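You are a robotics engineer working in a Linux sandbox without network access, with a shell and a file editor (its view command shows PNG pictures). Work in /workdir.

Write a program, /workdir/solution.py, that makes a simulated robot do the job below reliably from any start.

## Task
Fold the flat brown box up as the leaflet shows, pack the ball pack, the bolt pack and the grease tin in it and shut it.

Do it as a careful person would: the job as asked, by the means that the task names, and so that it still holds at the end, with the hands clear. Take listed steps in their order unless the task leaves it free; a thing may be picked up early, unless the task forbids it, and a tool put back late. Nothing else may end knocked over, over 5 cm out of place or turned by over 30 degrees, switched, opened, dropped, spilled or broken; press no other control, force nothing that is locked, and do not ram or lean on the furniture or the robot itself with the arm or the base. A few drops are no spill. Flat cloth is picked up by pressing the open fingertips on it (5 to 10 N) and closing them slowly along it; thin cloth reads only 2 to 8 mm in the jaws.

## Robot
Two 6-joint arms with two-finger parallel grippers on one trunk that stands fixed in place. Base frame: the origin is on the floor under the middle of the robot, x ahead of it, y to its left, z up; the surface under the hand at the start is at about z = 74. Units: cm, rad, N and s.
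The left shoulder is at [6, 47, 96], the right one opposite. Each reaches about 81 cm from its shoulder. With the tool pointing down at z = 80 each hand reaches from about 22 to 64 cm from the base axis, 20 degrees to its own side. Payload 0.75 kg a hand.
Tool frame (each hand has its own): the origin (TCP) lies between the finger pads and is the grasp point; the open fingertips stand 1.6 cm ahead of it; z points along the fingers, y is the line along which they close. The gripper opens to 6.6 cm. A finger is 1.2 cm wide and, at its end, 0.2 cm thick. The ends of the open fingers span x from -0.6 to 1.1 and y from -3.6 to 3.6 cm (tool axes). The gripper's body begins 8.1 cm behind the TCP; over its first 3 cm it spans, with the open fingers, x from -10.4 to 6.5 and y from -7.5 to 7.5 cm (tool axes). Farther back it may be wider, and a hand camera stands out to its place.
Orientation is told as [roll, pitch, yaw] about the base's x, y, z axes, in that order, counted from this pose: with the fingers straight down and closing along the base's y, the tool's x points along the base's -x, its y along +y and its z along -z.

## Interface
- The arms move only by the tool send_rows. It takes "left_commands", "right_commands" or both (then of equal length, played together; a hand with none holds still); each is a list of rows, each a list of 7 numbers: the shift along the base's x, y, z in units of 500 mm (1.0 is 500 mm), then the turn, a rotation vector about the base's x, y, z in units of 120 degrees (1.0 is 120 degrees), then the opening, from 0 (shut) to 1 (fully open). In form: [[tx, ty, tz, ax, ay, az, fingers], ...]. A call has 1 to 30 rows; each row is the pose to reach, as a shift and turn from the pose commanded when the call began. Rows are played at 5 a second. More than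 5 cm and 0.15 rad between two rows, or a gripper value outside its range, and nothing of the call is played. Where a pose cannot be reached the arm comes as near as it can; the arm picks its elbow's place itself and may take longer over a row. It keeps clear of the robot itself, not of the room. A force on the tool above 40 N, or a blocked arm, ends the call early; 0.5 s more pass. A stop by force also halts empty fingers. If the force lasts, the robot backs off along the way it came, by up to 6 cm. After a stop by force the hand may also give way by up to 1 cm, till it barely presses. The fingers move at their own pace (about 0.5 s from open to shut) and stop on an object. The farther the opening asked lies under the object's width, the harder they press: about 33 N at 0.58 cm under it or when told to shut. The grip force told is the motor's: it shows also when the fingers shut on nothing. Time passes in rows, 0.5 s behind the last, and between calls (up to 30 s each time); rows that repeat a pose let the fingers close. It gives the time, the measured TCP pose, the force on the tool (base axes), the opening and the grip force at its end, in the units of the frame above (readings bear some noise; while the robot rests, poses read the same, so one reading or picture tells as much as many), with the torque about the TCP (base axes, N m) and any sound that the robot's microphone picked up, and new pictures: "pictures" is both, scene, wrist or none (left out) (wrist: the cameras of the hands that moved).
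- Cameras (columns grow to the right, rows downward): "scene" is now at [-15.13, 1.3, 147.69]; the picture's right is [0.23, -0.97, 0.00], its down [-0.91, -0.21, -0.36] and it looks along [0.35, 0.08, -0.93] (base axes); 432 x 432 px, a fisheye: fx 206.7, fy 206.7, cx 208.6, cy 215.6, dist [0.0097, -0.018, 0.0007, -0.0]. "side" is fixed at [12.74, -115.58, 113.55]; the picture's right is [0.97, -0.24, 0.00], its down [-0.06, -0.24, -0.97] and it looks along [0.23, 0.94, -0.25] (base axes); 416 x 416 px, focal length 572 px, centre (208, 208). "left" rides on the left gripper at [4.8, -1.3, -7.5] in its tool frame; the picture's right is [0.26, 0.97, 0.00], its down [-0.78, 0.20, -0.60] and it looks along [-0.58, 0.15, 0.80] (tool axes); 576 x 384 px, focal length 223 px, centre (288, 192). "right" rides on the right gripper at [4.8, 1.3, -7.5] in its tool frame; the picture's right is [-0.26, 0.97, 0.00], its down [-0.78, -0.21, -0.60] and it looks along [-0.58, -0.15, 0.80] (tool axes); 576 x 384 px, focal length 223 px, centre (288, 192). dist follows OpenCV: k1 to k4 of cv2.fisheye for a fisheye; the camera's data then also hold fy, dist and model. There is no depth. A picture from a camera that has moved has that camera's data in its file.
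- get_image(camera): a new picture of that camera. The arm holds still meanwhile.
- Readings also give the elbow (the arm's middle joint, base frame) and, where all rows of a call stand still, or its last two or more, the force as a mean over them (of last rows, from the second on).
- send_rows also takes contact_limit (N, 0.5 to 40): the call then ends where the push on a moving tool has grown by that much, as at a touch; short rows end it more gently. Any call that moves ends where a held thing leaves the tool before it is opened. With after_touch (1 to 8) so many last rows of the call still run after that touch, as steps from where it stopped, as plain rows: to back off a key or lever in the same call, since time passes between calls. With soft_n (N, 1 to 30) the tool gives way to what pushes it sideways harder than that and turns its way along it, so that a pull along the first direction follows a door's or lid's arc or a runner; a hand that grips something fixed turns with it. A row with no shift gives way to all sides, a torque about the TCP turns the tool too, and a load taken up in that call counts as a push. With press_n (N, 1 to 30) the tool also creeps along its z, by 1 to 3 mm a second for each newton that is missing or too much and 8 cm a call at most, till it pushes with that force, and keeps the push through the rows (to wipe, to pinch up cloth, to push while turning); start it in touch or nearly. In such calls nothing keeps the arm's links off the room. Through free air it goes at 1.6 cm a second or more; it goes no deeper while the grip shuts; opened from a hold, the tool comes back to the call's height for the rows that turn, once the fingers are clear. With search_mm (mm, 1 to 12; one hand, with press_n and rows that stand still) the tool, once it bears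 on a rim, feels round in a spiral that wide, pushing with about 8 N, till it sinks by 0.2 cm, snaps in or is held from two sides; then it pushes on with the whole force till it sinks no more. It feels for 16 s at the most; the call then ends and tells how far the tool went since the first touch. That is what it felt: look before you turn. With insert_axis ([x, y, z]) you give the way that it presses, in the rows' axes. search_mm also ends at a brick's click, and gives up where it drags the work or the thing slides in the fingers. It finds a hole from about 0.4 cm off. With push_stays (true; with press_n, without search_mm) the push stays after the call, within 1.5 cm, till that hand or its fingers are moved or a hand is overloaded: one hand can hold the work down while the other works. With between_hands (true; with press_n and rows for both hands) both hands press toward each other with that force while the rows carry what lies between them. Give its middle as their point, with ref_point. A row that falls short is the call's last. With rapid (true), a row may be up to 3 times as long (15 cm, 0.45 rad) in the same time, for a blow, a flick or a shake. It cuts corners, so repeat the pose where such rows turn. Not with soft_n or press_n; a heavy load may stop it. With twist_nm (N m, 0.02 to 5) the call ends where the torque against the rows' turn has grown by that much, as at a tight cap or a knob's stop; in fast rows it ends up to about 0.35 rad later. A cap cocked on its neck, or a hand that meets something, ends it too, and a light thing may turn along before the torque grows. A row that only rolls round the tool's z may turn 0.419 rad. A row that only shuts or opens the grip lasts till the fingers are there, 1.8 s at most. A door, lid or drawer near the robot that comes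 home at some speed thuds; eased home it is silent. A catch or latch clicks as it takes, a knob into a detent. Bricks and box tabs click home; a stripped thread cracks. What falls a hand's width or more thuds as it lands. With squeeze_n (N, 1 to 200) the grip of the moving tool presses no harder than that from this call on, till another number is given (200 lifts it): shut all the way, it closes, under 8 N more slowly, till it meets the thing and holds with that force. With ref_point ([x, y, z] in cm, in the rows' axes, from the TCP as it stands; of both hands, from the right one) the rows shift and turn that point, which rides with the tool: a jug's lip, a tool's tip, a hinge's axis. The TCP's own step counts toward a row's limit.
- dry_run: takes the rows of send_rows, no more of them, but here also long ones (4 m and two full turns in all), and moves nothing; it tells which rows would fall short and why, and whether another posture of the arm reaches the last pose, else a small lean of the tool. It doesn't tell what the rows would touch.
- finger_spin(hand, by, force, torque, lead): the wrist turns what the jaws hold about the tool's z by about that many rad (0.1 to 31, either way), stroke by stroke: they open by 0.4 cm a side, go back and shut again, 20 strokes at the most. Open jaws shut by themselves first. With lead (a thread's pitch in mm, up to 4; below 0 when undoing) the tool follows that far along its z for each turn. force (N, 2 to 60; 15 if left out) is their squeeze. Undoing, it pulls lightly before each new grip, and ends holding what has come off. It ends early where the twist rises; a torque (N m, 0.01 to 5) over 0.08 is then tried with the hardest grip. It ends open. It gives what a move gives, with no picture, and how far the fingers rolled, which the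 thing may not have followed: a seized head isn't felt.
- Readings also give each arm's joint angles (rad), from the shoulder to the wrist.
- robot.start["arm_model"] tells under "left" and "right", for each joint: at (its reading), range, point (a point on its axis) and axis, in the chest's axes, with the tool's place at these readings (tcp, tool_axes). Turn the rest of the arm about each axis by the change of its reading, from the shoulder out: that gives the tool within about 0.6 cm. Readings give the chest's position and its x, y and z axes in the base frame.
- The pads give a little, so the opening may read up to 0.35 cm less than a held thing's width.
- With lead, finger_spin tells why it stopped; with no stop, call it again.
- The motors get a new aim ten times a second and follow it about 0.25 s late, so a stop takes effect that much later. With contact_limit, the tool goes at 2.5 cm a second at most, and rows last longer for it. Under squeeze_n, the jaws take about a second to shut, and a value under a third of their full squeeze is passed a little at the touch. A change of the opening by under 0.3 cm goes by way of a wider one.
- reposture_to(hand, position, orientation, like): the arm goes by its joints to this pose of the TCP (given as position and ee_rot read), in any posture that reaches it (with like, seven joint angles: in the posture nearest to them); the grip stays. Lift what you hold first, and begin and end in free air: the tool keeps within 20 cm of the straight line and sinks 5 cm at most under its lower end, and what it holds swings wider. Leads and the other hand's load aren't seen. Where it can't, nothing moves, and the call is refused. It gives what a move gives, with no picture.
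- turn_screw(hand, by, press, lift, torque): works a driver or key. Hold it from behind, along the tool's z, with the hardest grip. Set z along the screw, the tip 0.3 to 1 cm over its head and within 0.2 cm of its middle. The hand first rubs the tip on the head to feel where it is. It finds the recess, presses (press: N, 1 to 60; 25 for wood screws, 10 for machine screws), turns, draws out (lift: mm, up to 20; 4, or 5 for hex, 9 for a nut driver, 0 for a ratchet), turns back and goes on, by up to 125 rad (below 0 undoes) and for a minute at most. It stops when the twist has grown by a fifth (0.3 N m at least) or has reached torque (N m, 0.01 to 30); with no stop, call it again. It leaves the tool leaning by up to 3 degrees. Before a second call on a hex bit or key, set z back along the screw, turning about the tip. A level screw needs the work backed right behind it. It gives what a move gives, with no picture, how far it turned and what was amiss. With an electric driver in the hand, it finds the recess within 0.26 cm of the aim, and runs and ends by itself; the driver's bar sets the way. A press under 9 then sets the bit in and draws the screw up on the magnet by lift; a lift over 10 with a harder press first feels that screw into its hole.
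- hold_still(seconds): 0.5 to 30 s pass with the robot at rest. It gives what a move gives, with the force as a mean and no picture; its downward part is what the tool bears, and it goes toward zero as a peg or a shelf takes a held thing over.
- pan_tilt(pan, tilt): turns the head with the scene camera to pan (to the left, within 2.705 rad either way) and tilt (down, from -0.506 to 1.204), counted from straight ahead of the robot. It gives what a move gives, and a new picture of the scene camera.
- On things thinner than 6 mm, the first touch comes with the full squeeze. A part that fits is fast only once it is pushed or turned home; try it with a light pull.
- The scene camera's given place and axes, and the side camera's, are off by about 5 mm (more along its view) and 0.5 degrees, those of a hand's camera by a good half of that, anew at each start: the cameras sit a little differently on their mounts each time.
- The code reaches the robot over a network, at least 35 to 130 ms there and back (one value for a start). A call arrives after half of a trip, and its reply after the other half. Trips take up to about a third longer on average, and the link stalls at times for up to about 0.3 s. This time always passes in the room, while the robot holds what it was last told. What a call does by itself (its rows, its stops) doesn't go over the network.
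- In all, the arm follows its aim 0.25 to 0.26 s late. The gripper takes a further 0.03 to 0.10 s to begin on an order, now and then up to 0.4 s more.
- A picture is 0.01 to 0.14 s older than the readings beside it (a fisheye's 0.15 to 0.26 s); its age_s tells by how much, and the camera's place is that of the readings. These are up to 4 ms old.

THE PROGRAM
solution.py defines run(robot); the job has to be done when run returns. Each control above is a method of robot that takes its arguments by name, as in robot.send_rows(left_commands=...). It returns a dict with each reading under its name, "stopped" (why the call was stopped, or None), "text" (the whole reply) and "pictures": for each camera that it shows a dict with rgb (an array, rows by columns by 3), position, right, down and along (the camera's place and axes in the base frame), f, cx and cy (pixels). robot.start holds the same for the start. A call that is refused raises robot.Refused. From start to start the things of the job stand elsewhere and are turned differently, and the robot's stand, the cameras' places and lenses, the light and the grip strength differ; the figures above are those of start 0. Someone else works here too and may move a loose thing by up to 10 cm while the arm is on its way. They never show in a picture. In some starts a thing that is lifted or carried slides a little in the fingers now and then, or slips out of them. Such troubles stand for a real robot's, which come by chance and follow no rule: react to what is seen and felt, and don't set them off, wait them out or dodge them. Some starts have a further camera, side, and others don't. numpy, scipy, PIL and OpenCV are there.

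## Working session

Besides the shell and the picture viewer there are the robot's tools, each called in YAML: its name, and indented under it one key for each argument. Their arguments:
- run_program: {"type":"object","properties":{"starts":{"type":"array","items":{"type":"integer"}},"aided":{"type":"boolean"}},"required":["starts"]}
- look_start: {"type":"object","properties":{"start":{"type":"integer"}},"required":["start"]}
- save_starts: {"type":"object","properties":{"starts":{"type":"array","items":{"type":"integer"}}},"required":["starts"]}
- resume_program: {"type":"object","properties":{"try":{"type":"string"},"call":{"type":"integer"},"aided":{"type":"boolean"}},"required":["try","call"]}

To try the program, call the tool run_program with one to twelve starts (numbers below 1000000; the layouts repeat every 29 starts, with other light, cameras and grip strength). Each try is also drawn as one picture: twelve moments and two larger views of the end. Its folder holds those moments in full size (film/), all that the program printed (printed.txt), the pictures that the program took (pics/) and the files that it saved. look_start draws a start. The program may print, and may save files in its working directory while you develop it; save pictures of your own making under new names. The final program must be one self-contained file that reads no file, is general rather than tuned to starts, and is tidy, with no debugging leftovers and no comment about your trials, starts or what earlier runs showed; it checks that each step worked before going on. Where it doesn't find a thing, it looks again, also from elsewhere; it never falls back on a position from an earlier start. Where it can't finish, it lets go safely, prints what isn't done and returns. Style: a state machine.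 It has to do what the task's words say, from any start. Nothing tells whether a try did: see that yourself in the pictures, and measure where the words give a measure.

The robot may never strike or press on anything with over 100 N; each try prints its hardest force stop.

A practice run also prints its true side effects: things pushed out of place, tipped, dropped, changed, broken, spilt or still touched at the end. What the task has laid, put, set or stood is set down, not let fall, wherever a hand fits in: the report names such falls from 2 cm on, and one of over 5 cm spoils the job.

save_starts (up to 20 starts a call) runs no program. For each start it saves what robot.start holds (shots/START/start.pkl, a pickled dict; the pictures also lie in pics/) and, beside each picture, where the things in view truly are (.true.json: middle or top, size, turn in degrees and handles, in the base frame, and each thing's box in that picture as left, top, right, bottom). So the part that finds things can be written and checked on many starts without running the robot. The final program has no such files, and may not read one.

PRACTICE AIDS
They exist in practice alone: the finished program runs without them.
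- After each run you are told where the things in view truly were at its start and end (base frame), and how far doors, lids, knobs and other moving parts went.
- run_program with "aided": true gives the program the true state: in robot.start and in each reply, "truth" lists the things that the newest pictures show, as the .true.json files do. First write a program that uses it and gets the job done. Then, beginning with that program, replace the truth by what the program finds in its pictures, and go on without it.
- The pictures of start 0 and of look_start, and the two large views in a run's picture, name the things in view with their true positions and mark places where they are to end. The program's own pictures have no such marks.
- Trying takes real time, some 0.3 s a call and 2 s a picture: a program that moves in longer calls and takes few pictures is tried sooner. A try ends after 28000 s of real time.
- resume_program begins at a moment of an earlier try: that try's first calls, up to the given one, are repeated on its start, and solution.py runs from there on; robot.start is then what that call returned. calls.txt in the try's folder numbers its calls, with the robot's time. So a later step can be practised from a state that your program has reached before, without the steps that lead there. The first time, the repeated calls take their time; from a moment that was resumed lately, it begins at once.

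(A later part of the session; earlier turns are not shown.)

```bash
cd /workdir && sed -n 1,290p src/f_job.py
```

```text
# ---------------------------------------------------------------- the job

TUCK = 4.28  # depth of the wings and the flap
WINGS = ("far wing", "near wing")
ON_FRONT_WALL, ON_FLOOR = (0, 10.5, 25), (0, 2, 15)  # where the left hand presses to slide the card, and its lean
OVER_WALL = 7.3  # how high things are carried into the box
SHUT_Y = -4  # where the box stands while it is shut
HOLD = 22  # N with which one hand pins the card while the other folds it


def finger(point, rotation, outward, width=OPEN):
    """Where the middle of the tips has to be so that the finger on the outward side has its lowest corner at this point."""
    across = rotation[:, 1] * np.sign(rotation[:, 1] @ outward)
    return point - across * width / 2 + Z * 0.52 * abs(rotation[2, 0])


def other(hand):
    return HANDS[hand == "left"]


class Hinge:
    """A panel, the place on its crease where a hand works, and how that hand is held."""

    def __init__(self, rig, hand, point, out, width, rotation, jaws=OPEN):
        self.rig, self.hand, self.point, self.out, self.width = rig, hand, vec(*point, 0), out, width
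        self.rotation, self.jaws = rotation, jaws

    def with_hand(self, rotation, jaws=OPEN):
        return Hinge(self.rig, self.hand, self.point[:2], self.out, self.width, rotation, jaws)

    def at(self, reach, height, inward=0, down=0):
        """The outer finger, so far out from the crease and so high, pushing inward and down."""
        tip = finger(self.point + reach * self.out + height * Z, self.rotation, self.out, self.jaws)
        return self.rig.at(tip, self.rotation, self.jaws, -inward * self.out - down * Z)

    def arc(self, degrees, radius, squeeze=0, lift=0, drop=0):
        """The outer finger on the panel at that angle, pushing toward the crease and round it."""
        (reach, height), (cos, sin) = polar(radius, degrees), polar(1, degrees)
        return self.at(reach, height - drop, squeeze * cos + lift * sin, squeeze * sin - lift * cos)

    def angle(self):
        """How far round the crease the outer finger has come."""
        offset = self.rig.tip(self.hand) - finger(self.point + CARD / 2 * Z, self.rotation, self.out, self.jaws)
        return np.degrees(np.arctan2(offset[2], offset @ self.out))


class Job:
    def __init__(self, robot):
        self.robot, self.rig = robot, Rig(robot)
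        self.box, self.arms = self.rig.box, self.rig.arms
        self.items, self.table, self.carried = things_to_pack(), None, None

    # -------------------------------------------------------- finding things

    def park(self, *hands):
        self.rig.move({hand: [Goal(vec(36, 34 * self.arms[hand].side - 4, 96), hand_axes(-45 * self.arms[hand].side), OPEN)]
                       for hand in hands}, rest=1, free=True)

    def search(self, turns):
        """Searches for the box with the head's camera, from one direction after another."""
        self.park(*HANDS)
        for pan, tilt in ((-0.1, 1.0), (-0.4, 0.8), (0.2, 1.2)):
            scene = View("scene", self.robot.pan_tilt(pan=pan, tilt=tilt)["pictures"]["scene"], self.arms)
            if self.box.search(scene, turns) > 0.4:
                self.box.update(scene)
                return scene
        raise Trouble("the box doesn't show")

    def survey(self):
        """Finds the flat box and the table's edges, and learns how the hands' cameras sit."""
        rig, scene, unknown = self.rig, self.search(np.arange(-180, 180, 4)), set(HANDS)
        for n, (left, right) in enumerate((((-2, 17, 16), (0, -16, 16)), ((-3, 11, 8), (5, -12, 8)))):
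            rig.move({"left": [rig.at(left, hand_axes(-90 * n, 10 + 15 * n))], "right": [rig.at(right, hand_axes(-90 * n, -15 * n))]},
                     rest=1, free=True)
            for hand in HANDS:
                view = rig.view(hand)
                if hand in unknown and self.box.find_mount(view):
                    unknown.remove(hand)
                require(self.box.update(view) >= 0, "the box isn't where it was")
        self.table = Table(self.box.camera(scene)[0])

    def find_again(self):
        rig = self.rig
        self.search(np.arange(-40, 41, 4))
        height = 23 if self.box.angle("back wall") > 20 else 15
        rig.move({"left": [rig.at((-2, 17, 15), hand_axes(0, 20))], "right": [rig.at((0, -18, height), hand_axes(0, -20))]}, rest=1, free=True)
        rig.look(*HANDS)

    def let_go(self):
        """Puts back what is being carried, and draws both hands out and up."""
        if self.carried and self.arms["left"].width > 2.5:
            with suppress(Trouble):
                self.carry(self.carried, self.carried.centre, self.arms["left"].present().rotation, OVER_WALL)
        self.carried = None
        for hand, arm in self.arms.items():
            start, width = arm.present(), min(arm.width + 2, OPEN)
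            drawn = start.tip - 3 * start.rotation[:, 2] + Z
            clear = vec(drawn[0] - 2, drawn[1] + 4 * arm.side, max(drawn[2], TABLE + 16))
            arm.distrust(1.5)
            for path in ([(start.tip, start.width)] * 2 + [(start.tip, width)] * 3, [(drawn, width)], [(clear, width)]):
                with suppress(Trouble):
                    self.rig.move({hand: [Goal(tip, start.rotation, jaws) for tip, jaws in path]}, rest=1, free=len(path) == 1, squeeze_n=200)

    def find_items(self, items):
        """Looks over the table from one place after another till all of them have shown."""
        missing = list(items)
        for x, y, yaw in ((42, 28, -90), (42, 15, -90), (30, 22, 0), (44, 22, 0), (36, 36, -90), (50, 30, -45), (36, 5, -45)):
            self.rig.move({"left": [Goal(vec(x, y, TABLE + 21), hand_axes(yaw, 15 * (y < 10)), 0)]}, rest=1, free=True)
            camera = self.box.camera(self.rig.view("left"))[0]
            missing = [item for item in missing if not item.find(camera, (45, 20), 27)]
            if not missing:
                return
        raise Trouble(f"the {missing[0].name} doesn't show")

    # -------------------------------------------------------- moving the things to pack

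    def grip_for(self, item):
        """The left hand's yaw and lean for a thing, and whether it then grips the long way."""
        options = []
        for yaw in np.arange(-90, 1, 15) if item.round else (item.yaw + 125 + vec(0, 90)) % 180 - 125:
            lengthwise = not item.round and abs((yaw - item.yaw + 45) % 180 - 45) > 45
            for lean in range(0, 40, 5):
                reach = self.arms["left"].reach(item.centre, item_axes(yaw, lean))
                options.append((20 * max(reach - 57.5, 0) + lean + 30 * lengthwise + abs(yaw + 90) / 50, yaw, lean, lengthwise))
        return min(options)[1:]

    def pick(self, item):
        """Grips a thing where it is seen from close above. Returns the hand's lean, and whether it grips the long way."""
        rig, arm = self.rig, self.arms["left"]
        for _ in range(5):
            aimed, (yaw, lean, lengthwise) = item.centre, self.grip_for(item)
            rotation = item_axes(yaw, lean)
            rig.move({"left": [Goal(aimed + height * Z, rotation, OPEN) for height in (9, 4.5)]}, rest=1, free=True)
            if not item.find(self.box.camera(rig.view("left"))[0], aimed, 6):
                self.find_items([item])
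                continue
            twist = 0 if item.round else (item.yaw - yaw + 90 * lengthwise + 90) % 180 - 90
            if np.linalg.norm(item.centre - aimed) > 1 or abs(twist) > 12:
                continue
            rotation = item_axes(yaw + twist, lean)
            rig.move({"left": [Goal(item.centre + height * Z, rotation, OPEN) for height in (2.8, GRIP_HEIGHT)]}, step=1.2, rest=1)
            if arm.true_tip()[0][2] < TABLE + 1.4:
                rig.grip("left", 0)
                if abs(arm.width - item.size[int(not lengthwise)] + 0.15) < 0.5:
                    self.carried = item
                    return lean, lengthwise
                rig.grip("left", OPEN)
            rig.rise("left", 5)
        raise Trouble(f"the {item.name} couldn't be gripped")

    def carry(self, item, place, rotation, height):
        """Takes what the left hand grips to that place, at that height, and sets it down."""
        rig, arm = self.rig, self.arms["left"]
        start, held = arm.present(), arm.width
        over = vec(*place[:2], TABLE + GRIP_HEIGHT + height)
        rig.move({"left": [Goal(vec(*start.tip[:2], over[2]), start.rotation, 0), Goal(over, rotation, 0)]}, step=2, rest=1, free=True, laden=True)
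        require(abs(arm.width - held) < 1, f"the {item.name} slipped")
        rig.move({"left": [Goal(place + (GRIP_HEIGHT + above) * Z, rotation, 0, -down * Z) for above, down in ((1, 0), (0, 0), (0, 3))]}, step=1, rest=1)
        rig.grip("left", min(held + 1.4, OPEN))
        rig.rise("left", height + 2)
        item.centre, self.carried = place, None

    def set_aside(self, item):
        """Moves a thing to the nearest bare spot that is clear of the card and easy to reach."""
        spots = self.table.bare_spots(4.2)
        require(len(spots), "the table has no bare spot")
        lean, lengthwise = self.pick(item)
        gaps = np.min([np.linalg.norm(spots - near.centre, axis=1) for near in self.items if near is not item], 0)
        faults = np.maximum([INNER_END + 8 - spots[:, 1], 8.5 - gaps, spots[:, 0] - 54], 0).sum(0)
        best = (np.linalg.norm(spots - item.centre, axis=1) + 20 * faults).argmin()
        self.carry(item, spots[best], item_axes(0 if lengthwise else -90, lean), 3.5)
        item.yaw = 90.0

    def make_room(self):
        for _ in range(4):
            self.find_items(self.items)
            in_way = [item for item in self.items if item.centre[1] < INNER_END + 6.5 and item.centre[0] < self.work_place()[0] + 19]
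            if not in_way:
                return
            for item in sorted(in_way, key=lambda item: -item.centre[1]):
                self.set_aside(item)
        raise Trouble("the things to pack are still in the way")

    def is_packed(self, item):
        return (np.abs((item.centre - self.box.origin) @ self.box.axes) < (SIDE_X - 1, END_Y - 1, 1)).all()

    def pack(self, item):
        for _ in range(4):
            self.find_items([item])
            if self.is_packed(item):
                return
            _, lean, lengthwise = self.grip_for(item)
            if lengthwise or lean > 15:
                self.set_aside(item)
                continue
            self.rig.look("left")
            lean, lengthwise = self.pick(item)
            place = self.box.origin + self.box.axes @ item.berth
            if lengthwise or lean > 20:
                place = item.centre
            self.carry(item, place, self.box.axes @ item_axes(-90 * (not lengthwise), lean), OVER_WALL)
            if item.find(self.box.camera(self.rig.view("left"))[0], place, 6, CARD) and self.is_packed(item):
                return
        raise Trouble(f"the {item.name} isn't in the box")

    # -------------------------------------------------------- holding and sliding the card

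    def work_place(self, reach=SIDE_X + WALL, y=-5.5):
        """Where the card's near edge, so far from the box's middle, lies either well on the table or well over its edge."""
        return vec(reach + (25.75 if self.table.near > 27.2 else max(25.75, self.table.near + 2.1)), y, TABLE)

    def bearing(self, hand, down, sideways=(0, 0, 0)):
        """The hand stays where it is and pushes so."""
        goal = self.arms[hand].present()
        return Goal(goal.tip, goal.rotation, goal.width, self.box.axes @ sideways - down * Z)

    def pin(self, spots, force):
        """Pins the card to the table with both open fingertips of each hand; a spot is x, y and the hand's lean."""
        def over(heights, parts):
            return {hand: [self.rig.at((x, y, CARD + 0.52 * abs(np.sin(np.radians(lean))) + height), hand_axes(-90, lean), OPEN, -part * force * Z)
                           for height, part in zip(heights, parts)] for hand, (x, y, lean) in spots.items()}

        self.rig.move(over((8.5, 1.5), (0, 0)), rest=1, free=True)
        self.rig.look(*spots)
        self.rig.move(over((0.7, 0, 0, 0), (0, 0, 0.4, 1)), step=0.8)

    def slide(self, left, place):
        """Slides the card under both hands' fingertips till it lies square at that place; the left hand presses at that spot."""
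        rig = self.rig
        for slack in (1.4, 1, 1, 1.4, 2):
            offset, yaw = place - self.box.origin, np.degrees(self.box.x[2])
            if (np.abs([*offset[:2], yaw]) < slack * vec(0.7, 1.3, 3)).all():
                return
            self.pin({"left": left, "right": (0, -20, -10)}, 8)
            origin, paths = self.box.origin, {}
            for hand, arm in self.arms.items():
                start, turns = arm.present(), [turn(Z, -k / 4 * yaw) for k in range(5)]
                tips = [origin + k / 4 * offset + rotation @ (start.tip - origin) for k, rotation in enumerate(turns)]
                drag = start.push + 2.5 * unit(tips[-1] - tips[0])
                paths[hand] = [Goal(tip, rotation @ start.rotation, OPEN, drag) for tip, rotation in zip(tips, turns)]
            rig.move(paths, step=1.2, rest=1)
            self.box.x[Tracker.PLACE] = *place[:2], 0
            rig.rise(*HANDS, 8)
            rig.look(*HANDS, "scene", shift=1.2, degrees=4)
        raise Trouble("the box doesn't slide into place")

    # -------------------------------------------------------- folding

    def pry(self, hinge, squeeze, drop):
        """Sets a fingertip on the table beside a panel, presses it against the edge and lifts. Returns whether the edge stayed on the tip."""
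        rig, hand, holder, edge = self.rig, hinge.hand, other(hinge.hand), hinge.width
        rig.move({hand: [hinge.at(edge + 0.8, 3), hinge.at(edge + 0.6, 1.2)]}, step=1.5, rest=1, free=True)
        rig.look(hand)
        path = [hinge.at(edge + 0.55, 0.3), hinge.at(edge + 0.55, 0, 0, 2), hinge.at(edge + 0.55, 0, 0, 5), hinge.at(edge + 0.5, 0, 4, 4),
                hinge.at(edge, 0, 5, 4), hinge.at(edge, 0, squeeze, 5), hinge.at(edge, 0, squeeze + 1, 3)]
        plain, braced = self.bearing(holder, HOLD), self.bearing(holder, HOLD, 0.5 * squeeze * hinge.out)
        rig.move({hand: path, holder: [plain] * 5 + [braced]}, step=0.6)
        lifts = [hinge.arc(degrees, edge, squeeze, min(degrees / 2, 2 + degrees / 8), drop * min(degrees / 14, 1)) for degrees in range(0, 35, 2)]
        rig.move({hand: lifts})
        arm = self.arms[hand]
        return np.linalg.norm(arm.true_tip()[0] - arm.goal.tip) < 1

    def lift_edge(self, crease, hinge):
        """Pries a flat panel up a little, lets it settle, then gets the fingertip under it and lifts it halfway."""
        hand, edge, holder, ajar = hinge.hand, hinge.width, other(hinge.hand), False
        for _ in range(7):
            felt = self.pry(hinge, *((8, 0.6) if ajar else (13, 0)))
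            held = felt or self.box.favours({crease: 42}, {crease: 2}, self.rig.view(hand)) > 0.45
            if held and ajar:
                onward = [hinge.arc(degrees, edge, squeeze, 4, 0.7) for degrees, squeeze in ((43, 5), (58, 2))]
                self.rig.move({hand: onward, holder: [self.bearing(holder, HOLD)]}, step=0.6)
                return
            self.rig.move({hand: [hinge.arc(33, edge, 4, 2), hinge.at(edge + 0.8, 3.5)], holder: [self.bearing(holder, HOLD)]}, step=0.8)
            self.box.expect(crease, 9 if held else 5, 4)
            ajar = held
        raise Trouble(f"the {crease} can't be pried up")

    def press_over(self, hinge, peak, leave):
        """Pushes a lifted panel on to the peak angle, holds it there to take its set, and eases it back."""
        rig, hand, holder, radius = self.rig, hinge.hand, other(hinge.hand), hinge.width - 1.2
        angles, force, short = np.linspace(75, peak, 6), peak / 22, []
        rig.move({hand: [hinge.arc(degrees, radius, 0, degrees / 22, -CARD) for degrees in angles], holder: [self.bearing(holder, HOLD)]},
                 step=1.2, rest=1)
        while sum(degrees < 2.5 for degrees in short) < 7 and len(short) < 16:
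            short.append(peak - hinge.angle())
            force = np.clip(force + np.clip(0.45 * short[-1], -3, 4), 0, 22)
            rig.move({hand: [hinge.arc(peak, radius, 0, force, -CARD)]}, rest=4)
        rig.move({hand: [hinge.arc(degrees, radius, drop=-CARD) for degrees in angles[-2::-1]] + leave}, step=1.5, rest=1, free=True)

    def confirm(self, hand, folded, unfolded):
```

```bash
cd /workdir && sed -n 290,570p src/f_job.py
```

```text
    def confirm(self, hand, folded, unfolded):
        """Checks in a hand's picture that the creases stand near the folded angles and not near the others."""
        view = self.rig.view(hand)
        share = self.box.favours(folded, unfolded, view)
        for crease, degrees in (folded if share > 0.65 else unfolded).items():
            self.box.expect(crease, degrees, 7)
        self.box.loosen(0.3, 1)
        self.box.update(view)
        require(share > 0.65, f"the {next(iter(folded))} isn't up")

    def raise_side(self, s):
        side = END_NAMES[s] + " side"
        self.slide(ON_FRONT_WALL, self.work_place())
        hinge = Hinge(self.rig, "right", (s * SIDE_X, -5.5), s * X, WALL, hand_axes(-90, -16 - 4 * s, 7 * s))
        self.rig.move({"right": [self.rig.at((4 * s, -14, 9), hinge.rotation), hinge.at(WALL + 0.8, 8)]})
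        self.pin({"left": (-2.5 * s, 0.2, 33)}, HOLD)
        self.lift_edge(side, hinge)
        self.press_over(hinge, 152, [hinge.at(2, 4), hinge.at(4, 9)])
        ears = [END_NAMES[s] + " front ear", END_NAMES[s] + " back ear"]
        self.confirm("right", {side: 89, **dict.fromkeys(ears, -20)}, {side: 12, **dict.fromkeys(ears, 0)})
        self.rig.rise("left", 8)

    def fold_ear(self, hand, s):
        """Pinches an ear from above and turns it well past square about its crease."""
        rig, end = self.rig, self.arms[hand].side
        side, ear = END_NAMES[s] + " side", END_NAMES[s] + (" front ear" if end > 0 else " back ear")

        def on_ear(wall, fold, width, height=3.4):
            tilt, swing = turn(Y, s * (90 - wall)), turn(Z, s * end * fold)
            return rig.at(vec(s * SIDE_X, end * SIDE_Y, CARD / 2) + tilt @ swing @ vec(0, end * 3.6, height),
                          tilt @ swing @ hand_axes(-90 * s * end), width)

        if self.box.angle(ear) > 75:
            return
        rig.move({hand: [on_ear(self.box.angle(side), -8, 5.5, height) for height in (9, 6.5)]}, rest=1, free=True)
        rig.look(hand)
        wall, fold = self.box.angle(side), max(self.box.angle(ear), -8)
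        rig.move({hand: [on_ear(wall, fold, 5.5)]}, step=1.2, rest=1, free=True)
        rig.grip(hand, 0)
        require(self.arms[hand].width > 0.1, f"the {ear} wasn't caught")
        rig.move({hand: [on_ear(wall + part * (87 - wall), fold + part * (145 - fold), 0) for part in np.linspace(0.1, 1, 10)]}, rest=1)
        self.box.expect(ear, 40, 20)
        rig.wait(7)
        require(self.arms[hand].width > 0.1, f"the {ear} slipped")
        rig.move({hand: [on_ear(87 + part * (wall - 87), 145 - 60 * part, 0) for part in np.linspace(0.2, 1, 5)]})
        rig.grip(hand, 2.5)
        rig.move({hand: [on_ear(wall, 85, 2.5, 9)]}, rest=1, free=True)
        self.box.expect(ear, 84, 5)

    def fold_back_ears(self):
        self.pin({"left": (0, 16, 25)}, 12)
        for s in (-1, 1):
            self.fold_ear("right", s)
        self.rig.rise("left", 8)
        self.rig.move({"right": [self.rig.at((0, -20, 10), hand_axes(-90, -10))]})

    def fold_front_ears(self):
        self.slide(ON_FRONT_WALL, vec(37.5, 1, TABLE))
        self.pin({"right": (0, -16, -10)}, 12)
        for s in (1, -1):
            self.fold_ear("left", s)
        self.rig.look("left")
        self.rig.rise("right", 9)

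    def raise_front(self):
        """Pries up the inner wall, which opens a way under the front wall, and stands that against the ears."""
        rig = self.rig
        inner = Hinge(rig, "left", (0, 13.8), Y, INNER_END - 13.8, hand_axes(0, 10))
        front = Hinge(rig, "left", (0, END_Y), Y, WALL, hand_axes(0, 25))
        rig.move({"left": [rig.at((0, 14, 10), inner.rotation), inner.at(inner.width + 0.8, 8)]})
        self.pin({"right": (0, -3.3, -15)}, HOLD)
        self.lift_edge("wall top", inner)
        path = [front.at(7, 2), front.at(5.3, 0.6, 2), front.arc(14, 4.5, 1, 3, 0.3)] + [front.arc(degrees, 4.3, 0, 4) for degrees in (30, 45, 60, 75, 86)]
        rig.move({"left": path}, step=1, rest=1)
        rig.wait(8)
        rig.move({"left": [front.arc(65, 4.3), front.at(5.5, 3.5), front.at(5.5, 11)]}, step=1.5, rest=1, free=True)
        self.confirm("left", {"front wall": 51, "wall top": 6, "inner wall": 15}, {"front wall": 3, "wall top": 6, "inner wall": 15})

    def roll_over(self):
        """One finger turns the inner wall over the ears while the other backs the front wall."""
        rig, box = self.rig, self.box

        def upper(front, over):
            return box.point("inner wall", vec(0, 17.3, -CARD / 2), {"front wall": front, "wall top": over / 2, "inner wall": over / 2})

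        def leaning(tip):
            rotation = hand_axes(0, 55)
            return rig.at(tip + 2.5 * rotation[:, 1], rotation, 5)

        def spanning(front, over, height):
            high, low = upper(front, over), box.point("front wall", vec(0, END_Y + height, -CARD / 2), {"front wall": front})
            lean = np.degrees(np.arctan2(high[2] - low[2], low[1] - high[1]))
            return rig.at((high + low) / 2, hand_axes(0, lean), np.linalg.norm(high - low), -3 * polar(1, over)[1] * Z)

        if not self.arms["right"].goal.push.any():
            self.pin({"right": (0, -3.3, -15)}, HOLD)
        start = upper(51, 24) + 2 * Y
        rig.move({"left": [leaning(start + 2 * Y + 5 * Z), leaning(start)]}, step=2, rest=1, free=True)
        rig.move({"left": [leaning(upper(62, 30)), leaning(upper(76, 40)), spanning(86, 58, 3.9)]}, step=1, rest=1)
        for crease in ("front wall", "wall top", "inner wall"):
            box.expect(crease, 58, 10)
        rig.move({"left": [spanning(86, 75, 3.6), spanning(86, 90, 3.3), spanning(86, 112, 2.9)]}, step=0.6, rest=1)
        rig.move({"right": [self.bearing("right", 0), rig.at((0, -3.3, 7.5), hand_axes(-90, -15)), rig.at((0, -14, 10), hand_axes(-90, -15))]}, free=True)
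        rig.move({"left": [spanning(87, 135, 2.5)]}, step=0.6, rest=1)

    def lock_tabs(self):
        """Pinches the inner wall upright, wipes it down so that its tabs enter their slots, and presses them home from above."""
        rig = self.rig

        def astride(inner, outer, height, width=None, down=0):
            return rig.at((0, (inner + outer) / 2, height), hand_axes(0), outer - inner if width is None else width, -down * Z)

        def on_top(height, down=0):
            return rig.at((0, 7.75, height), hand_axes(-90), 0, -down * Z)

        rig.move({"left": [astride(5.0, 8.45, height) for height in (2.3, 1.6, 1.3)]}, step=0.8, rest=1)
        rig.move({"left": [astride(5.8, 8.35, 1.3), astride(6.5, 8.35, 1.3), astride(7.3, 8.3, 1.3, 0)]}, rest=3)
        require(self.arms["left"].width < 1.15, "the inner wall doesn't go upright")
        rig.move({"left": [astride(7.3, 8.3, 1.3 - down / 25, 0, down) for down in (0, 0, 0, 4, 8, 12, 16, 16, 16, 16, 8, 0)]}, squeeze_n=7)
        rig.move({"left": [astride(7.0, 8.6, 1.0), astride(5.5, 10.5, 1.0)]}, rest=1, squeeze_n=200)
        rig.move({"left": [astride(5.5, 10.5, 8), on_top(8.5), on_top(6.5)]}, rest=1, free=True)
        rig.move({"left": [on_top(5.6, down) for down in (0, 5, 10, 15, 20, 20, 20, 10, 0)]}, step=0.5)
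        rig.rise("left", 5)
        require(rig.clicks, "the tabs didn't click home")
        for crease in ("front wall", "wall top", "inner wall", "far side", "near side", "far front ear", "near front ear"):
            self.box.expect(crease, 89.5, 1)
        rig.look("left", shift=0.6, degrees=2)

    def fold_wing(self, s):
        wing = END_NAMES[s] + " wing"
        self.slide(ON_FLOOR, self.work_place(LID_X + TUCK, 11))
        hinge = Hinge(self.rig, "right", (s * LID_X, -25), s * X, TUCK, hand_axes(-90, -16 - 4 * s, 7 * s))
        pressing = hinge.with_hand(hand_axes(-90, -36, 7 * s))
        self.rig.move({"right": [self.rig.at((4 * s, -33, 9), hinge.rotation), hinge.at(TUCK + 0.8, 8)]})
        self.pin({"left": (-1.3 * s, -18.6, 28)}, HOLD)
        self.lift_edge(wing, hinge)
        self.press_over(pressing, 100, [pressing.at(4, 3), hinge.at(6, 9)])
        self.confirm("right", {wing: 60}, {wing: 8})
        self.rig.rise("left", 8)

    def fold_flap(self):
        hinge = Hinge(self.rig, "right", (3.5, FLAP_Y), -Y, TUCK, hand_axes(0, -17))
        pressing = hinge.with_hand(hand_axes(0, -35), 3)
        self.rig.move({"right": [hinge.at(TUCK + 5, 9)]})
        self.pin({"left": (-0.8, -20, 36)}, HOLD)
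        self.lift_edge("flap", hinge)
        self.press_over(pressing, 142, [pressing.at(2, 3), hinge.at(8, 9)])
        self.confirm("right", {"flap": 85}, {"flap": 12})
        self.rig.rise("left", 10)

    def raise_lid(self):
        """Lifts the lid by its flap till a finger fits under it, then pushes it up till the back wall stands against its ears."""
        rig, box = self.rig, self.box
        self.slide(ON_FLOOR, vec(37.5, 5, TABLE))
        hinge = Hinge(rig, "right", (0, -END_Y), -Y, -FLAP_Y - END_Y + CARD / 2, hand_axes(0, -35))

        def on_flap(lid, width, above=0):
            return rig.at(box.point("flap", vec(0, FLAP_Y - 2.2, 0), {"back wall": lid}) + above * Z,
                          hand_axes(0, box.angle("flap") - 90 + 0.9 * lid), width)

        def under_lid(degrees):
            return hinge.at(*np.subtract(polar(hinge.width, degrees), polar(2, max(degrees, 55))), 1.5 * polar(1, degrees)[1])

        holding = [rig.at((0, 2, CARD + height), hand_axes(0, 12), 0, -down * Z) for height, down in ((9, 0), (1.5, 0), (0, 0), (0, 12))]
        rig.move({"left": holding[:2], "right": [on_flap(0, 4, above) for above in (9, 4)]}, rest=1, free=True)
        rig.look("right")
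        rig.move({"left": holding[2:], "right": [on_flap(0, 4)]}, step=1, rest=1)
        rig.grip("right", 0)
        require(self.arms["right"].width > 0.1, "the flap wasn't caught")
        rig.move({"right": [on_flap(lid, 0) for lid in range(4, 33, 4)]}, step=1, rest=15)
        rig.move({"right": [on_flap(lid, 0) for lid in range(28, 11, -4)]}, step=1)
        rig.grip("right", 4)
        rig.move({"right": [on_flap(12, 4, 5), hinge.at(hinge.width + 3, 12), hinge.at(hinge.width + 1.5, 0.8)]}, rest=1, free=True)
        rig.move({"right": [under_lid(degrees) for degrees in range(7, 50, 6)]}, step=1.5, rest=1)
        rig.move({"right": [under_lid(degrees) for degrees in range(54, 97, 6)]}, step=1.5, rest=1)
        rig.wait(6)
        rig.move({"right": [under_lid(degrees) for degrees in range(90, 49, -10)] + [hinge.at(17, 15), hinge.at(22, 18)]}, step=2, rest=1, free=True)
        self.confirm("right", {"back wall": 39, "lid": 2}, {"back wall": 4, "lid": 0})
        rig.rise("left", 10)

    # -------------------------------------------------------- shutting

    def on_lid(self, back, lid, along, lean, across=0, away=0, down=0):
        """The right hand's open fingertips on the outside of the lid, so far along it."""
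        point = self.box.point("lid", vec(across, LID_Y - along, -CARD - away), {"back wall": back, "lid": lid})
        return self.rig.at(point, hand_axes(-90, lean), OPEN, -down * Z)

    def bracing(self, gap=0.0, height=2.5):
        """The left hand's open fingertips before the front wall."""
        return self.rig.at((0, END_Y + 0.6 + gap, height), hand_axes(-90, 35))

    def see_lid(self, back, lid, **others):
        for crease, (degrees, spread) in {"back wall": back, "lid": lid, **others}.items():
            self.box.expect(crease, degrees, spread)
        self.rig.look(*HANDS, shift=0.7, degrees=2)
        return self.box.angle("back wall"), self.box.angle("lid")

    def tip_lid(self):
        """Pushes the box to where both hands reach round it, and the lid forward till it leans over the box."""
        rig, shift = self.rig, SHUT_Y - self.box.origin[1]
        rig.move({"left": [self.bracing(3, 11), self.bracing(2)]}, rest=1, free=True)
        rig.move({"left": [self.bracing(shift - 0.1)]}, step=1.5, rest=1, free=True)
        self.box.x[Tracker.PLACE][:2] += shift * self.box.axes[:2, 1]
        back, lid = self.see_lid((39, 4), (3, 3))
        rig.move({"left": [self.bracing()],
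                  "right": [self.on_lid(back, lid, along, lean, 7.5, away) for along, lean, away in ((23, -50, 0), (19, -58, 4), (13.5, -58, 3))]},
                 rest=1, free=True)
        rig.move({"right": [self.on_lid(back, lid, along, -58, 7.5) for back, lid, along in
                            ((40, 2, 13.3), (55, 7, 13.3), (70, 11, 13), (80, 13, 12), (88, 16, 11), (90, 31, 10))]}, step=1.5, rest=10, free=True)
        for crease, degrees in (("back wall", 90), ("lid", 28)):
            self.box.expect(crease, degrees, 3)

    def tuck_wings(self):
        """Both hands pinch the wings in and take the lid down by them till they are inside the side walls."""
        rig, box = self.rig, self.box

        def on_wing(s, back, lid, fold):
            wing = END_NAMES[s] + " wing"
            return box.point(wing, vec(s * (LID_X + 3.1), LID_Y - 10, -CARD / 2), {"back wall": back, "lid": lid, wing: fold})

        def spanning(back, lid, fold, push=0):
            tilt = turn(vec(0, *polar(1, 180 - back - lid)), np.degrees(np.arcsin((polar(3.1, fold)[1] + 0.35 + push / 7) / OPEN)))
            return rig.at(on_wing(1, back, lid, fold) - OPEN / 2 * tilt @ X, tilt @ hand_axes(-90, -60), OPEN, -push * X)

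        def poking(back, lid, fold, push=0, away=0):
            return rig.at(on_wing(-1, back, lid, fold) + vec(-0.43 - 0.6 * away, 0, away), hand_axes(0, 10, -34), 0, push * X)

        def pinch(*stages):
            rig.move({"right": [spanning(*stage) for stage in stages], "left": [poking(*stage) for stage in stages]}, step=0.5, rest=1)

        around = [self.bracing(3, 9), rig.at((-12, 14, 16), hand_axes(-45, 8, -3), 0)]
        for _ in range(3):
            lid = box.angle("lid")
            rig.move({"left": around + [poking(90, lid, 40, 0, away) for away in (4, 1.5)]}, rest=1, free=True)
            back, lid = self.see_lid((90, 2), (lid, 5))
            pinch((back, lid, 40), (back, lid, 56), (back, lid, 70, 2), (back, min(lid, 30), 85, 3), (back, min(lid, 30), 108, 4))
            pinch(*[(90, lid, 108, 4) for lid in (34, 40, 50, 60)])
            rig.move({"right": [spanning(90, 59, 85), self.on_lid(90, 56, 9.5, -52, 7.5, 0.5)],
                      "left": [poking(90, 59, 85), poking(90, 56, 60, 0, 2)]}, step=1, rest=1, free=True)
            lid = self.see_lid((89, 2), (54, 5), **dict.fromkeys(WINGS, (88, 2)))[1]
            views = [rig.view("right")]
            rig.move({"left": [poking(90, 56, 60, 0, 6)] + around[::-1] + [self.bracing(2), self.bracing()]}, rest=1, free=True)
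            views += [rig.view("left"), rig.view("scene")]
            outside = [wing for wing in WINGS if box.favours({wing: 88}, {wing: 45}, *views) < 0.5]
            if not outside:
                return
            for wing in outside:
                box.expect(wing, 50, 10)
        raise Trouble("the wings don't go inside the side walls")

    def tuck_flap(self):
        """Takes the lid down to the front wall, and on while the left hand holds its flap in."""
        rig, box = self.rig, self.box

        def on_flap(lid, fold, depth, push=0, away=0):
            point = box.point("flap", vec(0, FLAP_Y - depth, -CARD / 2), {"back wall": 90, "lid": lid, "flap": fold})
            return rig.at(point + vec(0, 0.35 + away, 0.3 * away), hand_axes(-90, 50), OPEN, -push * Y)

        start = box.angle("lid")
        rig.move({"right": [self.on_lid(90, start, 10, -45, 5, 1), self.on_lid(90, start, 11.5, -38, 0, 1)]}, step=2, rest=1, free=True)
        rig.move({"right": [self.on_lid(90, lid, 11.5, -35, down=down) for lid, down in ((start, 0), (max(start, 60), 2), (67, 3))]}, step=0.8, rest=1)
        rig.move({"left": [self.bracing(2.5, 4), on_flap(66, 80, 3, 0, 2.5), on_flap(66, 80, 3, 0, 1)]}, step=2.5, rest=1, free=True)
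        lid = self.see_lid((90, 1), (66, 3))[1]
        rig.move({"left": [on_flap(lid, 85, 3), on_flap(lid, 106, 3, 2)]}, step=0.5, rest=1)
        stages = ((73, 2.8), (80, 1.9))
        rig.move({"left": [on_flap(lid, 106, depth, 2) for lid, depth in stages],
                  "right": [self.on_lid(90, lid, 11.5, -35, down=4) for lid, _ in stages]}, step=0.5, rest=2)
        require(rig.tip("right")[2] < WALL + 3.2, "the flap doesn't go inside the front wall")
        box.expect("lid", 82, 3)
        rig.move({"left": [on_flap(80, 90, 1.5, 0, 3), self.bracing(2.5), self.bracing(0.1)]}, step=1.5, rest=1, free=True)

    def press_shut(self):
        rig = self.rig
        rig.move({"right": [self.on_lid(90, lid, 11.5, -30, down=down) for lid, down in ((85, 4), (90, 5), (91, 6))]}, step=0.6, rest=1)
        rig.wait(10)
        rig.move({"right": [self.on_lid(90, 90, 11.5, -30, away=away) for away in (0, 1.5, 9)],
                  "left": [self.bracing(0.1), self.bracing(2), self.bracing(4, 11)]}, rest=1, free=True)
        self.see_lid((89, 3), (89, 4), flap=(88, 2))
        share = self.box.favours({"lid": 91}, {"lid": 72}, rig.view("left"), rig.view("right"))
        require(share > 0.65, "the lid doesn't stay shut")
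```

```bash
cd /workdir && cat dev/harness.py dev/fake.py dev/mk.py dev/lg.sh dev/lt.sh dev/e20.py dev/e19.py
```

```text
# ---------------------------------------------------------------- DEV HARNESS
import pickle, base64, json, time
LOG = open('log.txt', 'a')
def log(*a): print(*a, file=LOG, flush=True)
def f2(v, n=2): return '[' + ' '.join(f'{x:.{n}f}' for x in np.ravel(v)) + ']'
TRUE_NAME = {'back wall': 'back wall', 'right back ear': 'near back ear', 'left back ear': 'far back ear', 'right front ear': 'near front ear', 'left front ear': 'far front ear', 'right side': 'near side', 'left side': 'far side', 'lid': 'lid', 'right lid wing': 'near wing', 'left lid wing': 'far wing', 'front wall': 'front wall', 'wall top': 'wall top', 'inner wall': 'inner wall', 'lid flap': 'flap'}
def short(n): return {"far wing":"FWG","near wing":"NWG"}.get(n) or ("".join(w[0] for w in n.split()).upper() if " " in n else n)
class DEV: n = 0; truth = {}; job = None; angles = {}; clock = 0; hist = []
class DevRobot:
    def __init__(s, robot):
        s._r = robot; s.start = robot.start; s.Refused = robot.Refused; s._truth(robot.start)
    def _truth(s, r):
        DEV.clock = r.get('clock', DEV.clock)
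        for t in r.get('truth') or []:
            n = t['name'].replace('flat brown box ', ''); DEV.truth[n] = t
            if n in TRUE_NAME: DEV.angles[TRUE_NAME[n]] = t['now']
    def __getattr__(s, name):
        f = getattr(s._r, name)
        def call(**k):
            dump()
            try: r = f(**k)
            except s._r.Refused as e:
                log(DEV.n, 'REFUSED', name, e); raise
            DEV.n += 1; s._truth(r)
            for l in r['text'].split('\n'):
                if l.strip() and not l.startswith(('clock', 'left_', 'right_', 'chest', 'head', 'left joints', 'right joints', 'truth', 'taken')): log(DEV.n, '  !', l[:260])
            return r
        return call
def plain(o):
    if isinstance(o, Goal): return ('Goal', o.__dict__)
    if isinstance(o, Table): return ('Table', {k: (v.astype(np.float16) if k == 'room' else v) for k, v in o.__dict__.items()})
    if isinstance(o, list) and o and isinstance(o[0], Item): return ('Items', [{k: v for k, v in i.__dict__.items() if k != 'tint'} for i in o])
    return o
def state():
    j = DEV.job; g = j.rig
    return dict(n=DEV.n, arms={h: {k: plain(v) for k, v in a.__dict__.items()} for h, a in g.arms.items()},
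                box={k: v for k, v in g.box.__dict__.items() if k != 'arms'}, truth=DEV.truth, angles=DEV.angles,
                job={k: plain(v) for k, v in j.__dict__.items() if k not in ('rig', 'box', 'arms', 'robot')})
PENDING = {}
def dump():
    if DEV.job is not None and DEV.n in PENDING:
        with open('states.pkl', 'ab') as f: pickle.dump(PENDING.pop(DEV.n), f)
def mark():
    if DEV.job is not None: PENDING[DEV.n] = pickle.loads(pickle.dumps(state()))
def restore(j, blob):
    s = pickle.loads(base64.b64decode(blob)); DEV.n = s['n']; DEV.truth = s['truth']; DEV.angles = s['angles']
    def un(v):
        if not (isinstance(v, tuple) and len(v) == 2 and isinstance(v[0], str)): return v
        if v[0] == 'Goal': return Goal(**v[1])
        if v[0] == 'Table': t = Table.__new__(Table); t.__dict__.update(v[1]); return t
        if v[0] == 'Items':
            out = things_to_pack()
            for i, d in zip(out, v[1]): i.__dict__.update({k: w for k, w in d.items() if k != 'berth'})
            return out
        return v
    for h, d in s['arms'].items(): j.rig.arms[h].__dict__.update({k: un(v) for k, v in d.items()})
    j.rig.box.__dict__.update(s['box']); j.__dict__.update({k: un(v) for k, v in s['job'].items()})
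def status():
    b = DEV.job.rig.box; t = DEV.truth.get('flat brown box'); o = f'est{f2(b.x[:2],1)} {np.degrees(b.x[2]):.1f}'
    if t: o += f" T{f2(t['centre'],1)} {t['yaw']%360-180:.0f}" + (f" tilt{t['tilt']}" if t['tilt'] else '')
    for c in CREASES:
        if abs(b.angle(c)) > 2 or abs(DEV.angles.get(c, 0)) > 2: o += f" {short(c)}={b.angle(c):.0f}" + (f"/{DEV.angles[c]:.0f}" if c in DEV.angles else '')
    return o
_move = Rig.move
def move(self, paths, *a, **k):
    try: return _move(self, paths, *a, **k)
    except Trouble as e:
        log(DEV.n, 'STOP', e); raise
    finally:
        o = f'{DEV.n} t={DEV.clock:.0f}'
        for h in (HANDS if VERBOSE > 1 else paths):
            arm = self.arms[h]; B = self.box.axes; p, R = arm.true_tip()
            o += f" |{h[0]} {f2(self.tip(h))} d{f2((p-arm.goal.tip)@B)} e{np.degrees(np.linalg.norm(rotvec(R@arm.goal.rotation.T))):.1f} F{f2(arm.force@B,0)} w{arm.width:.2f}"
        log(o); mark()
        if k.get('pictures', 'none') != 'none': log('     ', status())
Rig.move = move
_update = Tracker.update
def update(self, view, *a, **k):
    r = _update(self, view, *a, **k)
    if DEV.job is not None: log(DEV.n, 'see', view.name, f'{r[0]:.2f}/{r[1]}', status()); mark()
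    return r
Tracker.update = update
_wait = Rig.wait
def wait(self, s): _wait(self, s); mark()
Rig.wait = wait
_view = Rig.view
def view(self, c):
    v = _view(self, c); mark(); return v
Rig.view = view
VERBOSE = 1
_find = Item.find
def find(self, *a, **k):
    r = _find(self, *a, **k); t = DEV.truth.get(self.name)
    if r: log(DEV.n, 'item', self.name, f2(self.centre[:2], 1), self.yaw, *((f2(t['centre'], 1), (t['yaw'] + 90) % 180 - 90) if t else ())); mark()
    return r
Item.find = find
def peek(cam='scene'):
    DEV.job.rig.view(cam); log(DEV.n, 'peek', cam, status())
def begin(robot):
    j = Job(DevRobot(robot)); DEV.job = j
    if SAVED: restore(j, SAVED)
    return j
def run(robot):
    j = begin(robot)
    try: experiment(j)
    except Exception:
        import traceback; log(traceback.format_exc())
    finally: dump(); log('END', DEV.n, f't={DEV.clock:.0f}', status())
PICS = 'wrist'; FAKE = False
def sync(*names):
    """dev only: take crease angles from the truth"""
    for c in names or CREASES:
        if c in DEV.angles: DEV.job.box.expect(c, DEV.angles[c], 3 if abs(DEV.angles[c]) > 1 else 0.2)
    mark()
# runs solution.py against an ideal kinematic robot (no vision, no checks): code slips, reach, joint limits, clearances
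import pickle,sys,os,numpy as np,tempfile,json,glob
from scipy.spatial import cKDTree
from scipy.spatial.transform import Rotation
N=sys.argv[1] if len(sys.argv)>1 else '2'
S=pickle.load(open(f'/workdir/shots/{N}/start.pkl','rb'))
T={x['name']:x for x in json.load(open(glob.glob(f'/workdir/shots/{N}/pics/*scene.true.json')[0]))['things']}
src=open('/workdir/solution.py').read(); os.chdir(tempfile.mkdtemp()); g={'__name__':'solution'}; exec(compile(src,'solution.py','exec'),g)
vec,matrix,TIP=g['vec'],g['matrix'],g['TIP']
def grid(x,y,h,d=0.9):
    G=np.meshgrid(*[np.linspace(a,b,max(2,int((b-a)/d)+1)) for a,b in (x,y,h)]); return np.stack([G[0].ravel(),G[1].ravel(),1.55-G[2].ravel()],1)
BODY=np.vstack([grid((-2.5,2.5),(-7.6,7.6),(8.7,11.2)),grid((4,6.2),(-2.5,2.5),(8.6,10.8)),grid((-11.5,-3),(-2.3,2.3),(11.5,15.5)),grid((-3,3),(-3,3),(11,24))])
def cloud(w):
    P=[BODY]
    for h in np.arange(0,8.7,0.8):
        t=min(h/6.2,1)
        for s in (-1,1): P.append(grid((-0.15-2.7*t,0.9+1.95*t),sorted((s*(w/2+0.4*t),s*(w/2+0.2+2.5*t))),(h,h)))
    return np.vstack(P)
LO=np.array([-3.05,-1.81,0.25,-3.05,-1.83,-3.05]); HI=np.array([3.05,1.22,3.1,3.05,2.2,3.05])
class R:
    class Refused(Exception): pass
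    start=S; t=0
    def __init__(s):
        s.A={h:g['Arm'](h,S) for h in g['HANDS']}; s.P={h:[a.command.tip,a.command.rotation,a.q,6.6] for h,a in s.A.items()}; s.saved()
    def saved(s):
        if g['SAVED']:
            import base64
            for h,d in pickle.loads(base64.b64decode(g['SAVED']))['arms'].items(): s.P[h]=[d['command'][1]['tip'],d['command'][1]['rotation'],d['q'],6.6]
    def __getattr__(s,n):
        def f(**k):
            O={h:list(p) for h,p in s.P.items()}; warn={}; rows=[k.get(h+'_commands') for h in O]; cnt=max(len(r or []) for r in rows)
            s.t+=cnt*0.2+0.6+k.get('seconds',0)
            for i in range(cnt):
                for h,r in zip(O,rows):
                    if not r: continue
                    a=np.vstack([np.zeros(7),r]); assert len(r)<=30 and np.linalg.norm(np.diff(a[:,:3],axis=0),axis=1).max()<0.1
                    p=O[h][0]+50*np.array(r[i][:3]); Rm=matrix(np.radians(120)*np.array(r[i][3:6]))@O[h][1]; q=s.A[h].inverse(p,Rm,s.P[h][2]); s.P[h]=[p,Rm,q,r[i][6]*6.6]
                    reach=np.linalg.norm(p-20*Rm[:,2]-vec(6,47*s.A[h].side,96))
                    if reach>58.5: warn[h+' reach']=max(warn.get(h+' reach',0),round(reach,1))
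                    if (q<LO+0.1).any() or (q>HI-0.1).any(): warn[h+' joints']=np.round(np.degrees(q))
                    if abs(q[4])<0.4: warn[h+' q5']=min(warn.get(h+' q5',99),round(abs(np.degrees(q[4]))))
                if i%2==0 or i==cnt-1:
                    C={h:p[0]+cloud(p[3])@p[1].T for h,p in s.P.items()}
                    gap=cKDTree(C['left']).query(C['right'])[0].min()
                    if gap<2.5: warn['gap']=min(warn.get('gap',9),round(gap,1))
                    for h,P in C.items():
                        pl=np.min(np.hypot(np.maximum(P[:,0]-18,0),np.maximum(P[:,2]-83.3,0))); low=P[:len(BODY),2].min()-74
                        if pl<1.5: warn[h+' plate']=min(warn.get(h+' plate',9),round(pl,1))
                        B=g['DEV'].job.box; Rr,Sh=B.poses(); pts=np.vstack([np.einsum('nij,nj->ni',Rr[k],p)+Sh[k] for p,k in((g['FACE_POINTS'],g['FACE_PANELS']),(g['EDGE_POINTS'],g['EDGE_PANELS']))])
                        d,ix=cKDTree(pts).query(P[:len(BODY)])
                        if d.min()<1.5: warn[h+' box '+g['NAMES'][np.r_[g['FACE_PANELS'],g['EDGE_PANELS']][ix[d.argmin()]]]]=round(d.min(),1)
                        if low<2.8: warn[h+' low']=min(warn.get(h+' low',9),round(low,1))
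            if warn: g['log']('WARN',g['DEV'].n+1,*[f'{k}={v}' for k,v in warn.items()])
            r=dict(S); r['text']=''; r['stopped']=None; r['clock']=s.t
            for h,(p,Rm,q,w) in s.P.items():
                r[h+'_position']=p; r[h+'_ee_rot']=Rotation.from_matrix(Rm@g['TOOL_DOWN']).as_euler('xyz'); r[h+'_joint angles']=np.insert(q,2,0)
                r[h+'_grip_width']=w if w>0.1 else HELD[0]
            return r
        return f
g['Arm'].give=lambda s,q,p:(np.zeros(6),np.zeros(6))
HELD=[0.28]; g['Arm'].learn=lambda s:None; g['require']=lambda c,o:None
g['Tracker'].update=lambda s,v:(1,100); g['Tracker'].favours=lambda s,*a:1; g['Tracker'].find_mount=lambda s,v:True
_s=g['Tracker'].search
def search(s,v,t): return _s(s,v,t) if len(t)>60 else 1
g['Tracker'].search=search
def find(s,*a,**k):
    if s.centre is None: s.centre=vec(*T[s.name]['centre'][:2],74); s.yaw=T[s.name]['yaw']
    HELD[0]=s.size[int(not g['DEV'].job.grip_for(s)[2])]; return True
g['Item'].find=find
_aim=g['Arm'].aim
def aim(s,goal): s.lag=np.zeros(6); return _aim(s,goal)
g['Arm'].aim=aim
g['FAKE']=True; g['Hinge'].angle=lambda s:180
g['run'](R()); t=open('log.txt').read(); i=t.find('Traceback')
print(t if len(sys.argv)>2 else '\n'.join(l for l in t.split('\n') if l.startswith(('WARN','==','END'))))
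if i>=0: print(t[i:])
import sys,glob,pickle,base64
# mk.py exp.py [run call]   builds the dev solution.py ;  mk.py final  builds the real one
src=''.join(open(f).read() for f in sorted(glob.glob('/workdir/src/*.py')))
if sys.argv[1]=='final':
    open('/workdir/solution.py','w').write(src); sys.exit()
blob=None
if len(sys.argv)>2:
    d=glob.glob(f'/workdir/runs/{sys.argv[2]}*')[0]; f=open(d+'/states.pkl','rb'); have=[]
    try:
        while True:
            s=pickle.load(f); have.append(s['n'])
            if s['n']==int(sys.argv[3]): blob=base64.b64encode(pickle.dumps(s)).decode()
    except EOFError: pass
    assert blob, have
    print('resume',d.replace('/workdir/',''),sys.argv[3])
out=src+'\n'+open('/workdir/dev/harness.py').read()+f'\nSAVED={blob!r}\n'+open(sys.argv[1]).read()
compile(out,'solution.py','exec')
open('/workdir/solution.py','w').write(out)
#!/bin/bash
# lg.sh RUN [from-line]
cat /workdir/runs/$1*/log.txt | sed -z 's/\n      est/  est/g' | sed -E 's/ T\[([^]]*) 74\.[12]\]/ T[\1]/; s/ w6\.(5[5-9]|6[0-9])//g' | tail -n +${2:-1} | cut -c1-400
#!/bin/bash
# lt.sh RUN [from-line] [drop-regex]: log with true angles only
/workdir/dev/lg.sh $1 ${2:-1} | sed -E 's/est\[[^]]*\] [-0-9.]* //; s/=-?[0-9]+\//=/g' | sed -E "s/ (${3:-XXX})=[-0-9]*//g" | cut -c1-300
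def experiment(j):
    g=j.rig
    log('== tip'); j.tip_lid(); log('== wings'); j.tuck_wings()
    if not FAKE and min(DEV.angles['far wing'],DEV.angles['near wing'])<75: return
    log('== flap'); j.tuck_flap(); log('== press'); j.press_shut()
    for k in range(3): j.rig.wait(20); peek('left')
def experiment(j):
    rig=j.rig; box=j.box; self=j
    def on_wing(s, lid, fold, along=9.5, depth=3.2):
        wing = END_NAMES[s] + " wing"
        return box.point(wing, vec(s * (LID_X + depth), LID_Y - along, -CARD / 2), {"back wall": 90, "lid": lid, wing: fold})
    def spanning(lid, fold, along=9.5, push=0):
        tilt = turn(vec(0, *polar(1, 90 - lid)), np.degrees(np.arcsin((polar(3.2, fold)[1] + 0.35) / OPEN)))
        return rig.at(on_wing(1, lid, fold, along) - OPEN / 2 * tilt @ X, tilt @ hand_axes(-90, -64), OPEN, -push*X)
    def poking(lid, fold, away=0, along=9.5, push=0):
        return rig.at(on_wing(-1, lid, fold, along) + vec(-0.15 - 0.7 * away, 0, away), hand_axes(-90, 10, -36), 0, push*X)
    rig.move({"right": [self.on_lid(38, 2, 23, -50), self.on_lid(38, 2, 19, -58, 4), self.on_lid(38, 2, 13.5, -58, 3)],
              "left": [poking(28, 40, 9)]}, rest=1, free=True, pictures=PICS)
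    rig.move({"right": [self.on_lid(back, lid, along, -58) for back, lid, along in
                        ((40, 2, 13.3), (55, 7, 13.3), (70, 11, 13), (80, 13, 12), (88, 16, 11), (90, 28, 9.5))],
              "left": [poking(28, 40, away) for away in (9, 8, 7, 5, 3, 2)]}, step=1.5, rest=1, free=True)
    box.expect("back wall", 90, 1); box.expect("lid", 28, 3); box.loosen(0.3, 1)
    for hand in HANDS: rig.look(hand)
    lid=box.angle('lid')
    log('q', f2(np.degrees(j.arms['right'].q),0))
    rig.move({"right": [spanning(lid, 40)], "left": [poking(lid, 40)]}, step=0.5, rest=1, pictures='wrist')
    log('q', f2(np.degrees(j.arms['right'].q),0))
    for fold,push in ((56,0),(70,2),(85,3),(100,4),(108,4)):
        rig.move({"right": [spanning(lid, fold, push=push)], "left": [poking(lid, fold, push=push)]}, step=0.4, rest=1, pictures='wrist')
    box.expect("lid", lid, 5); box.loosen(1, 2)
    for wing in ("far wing", "near wing"): box.expect(wing, 100, 10)
    for hand in HANDS: rig.look(hand)
    lid=box.angle('lid')
    al={h:(rig.tip(h)-vec(0,-END_Y,5.44))@vec(0,*polar(1,90-lid)) for h in HANDS}; log('along',al)
    for lid in (36,44,50,56):
        rig.move({"right": [spanning(lid, 108, al['right'], 4)], "left": [poking(lid, 108, 0, al['left'], 4)]}, step=0.6, rest=1, pictures='wrist')
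    rig.move({"right": [spanning(56, 85, al["right"]), self.on_lid(90, 57, 9, -55)], "left": [poking(56, 80), poking(56, 60, 1), poking(56, 60, 5)]}, step=1, rest=1, pictures='both')
    box.expect("lid", 58, 3); box.loosen(1,2)
    for wing in ("far wing", "near wing"): box.expect(wing, 87, 2)
    for hand in HANDS: rig.look(hand)
    if not FAKE and min(DEV.angles['far wing'],DEV.angles['near wing'])<75: return
    log('== shut'); j.shut(); rig.wait(10); peek('scene')
```

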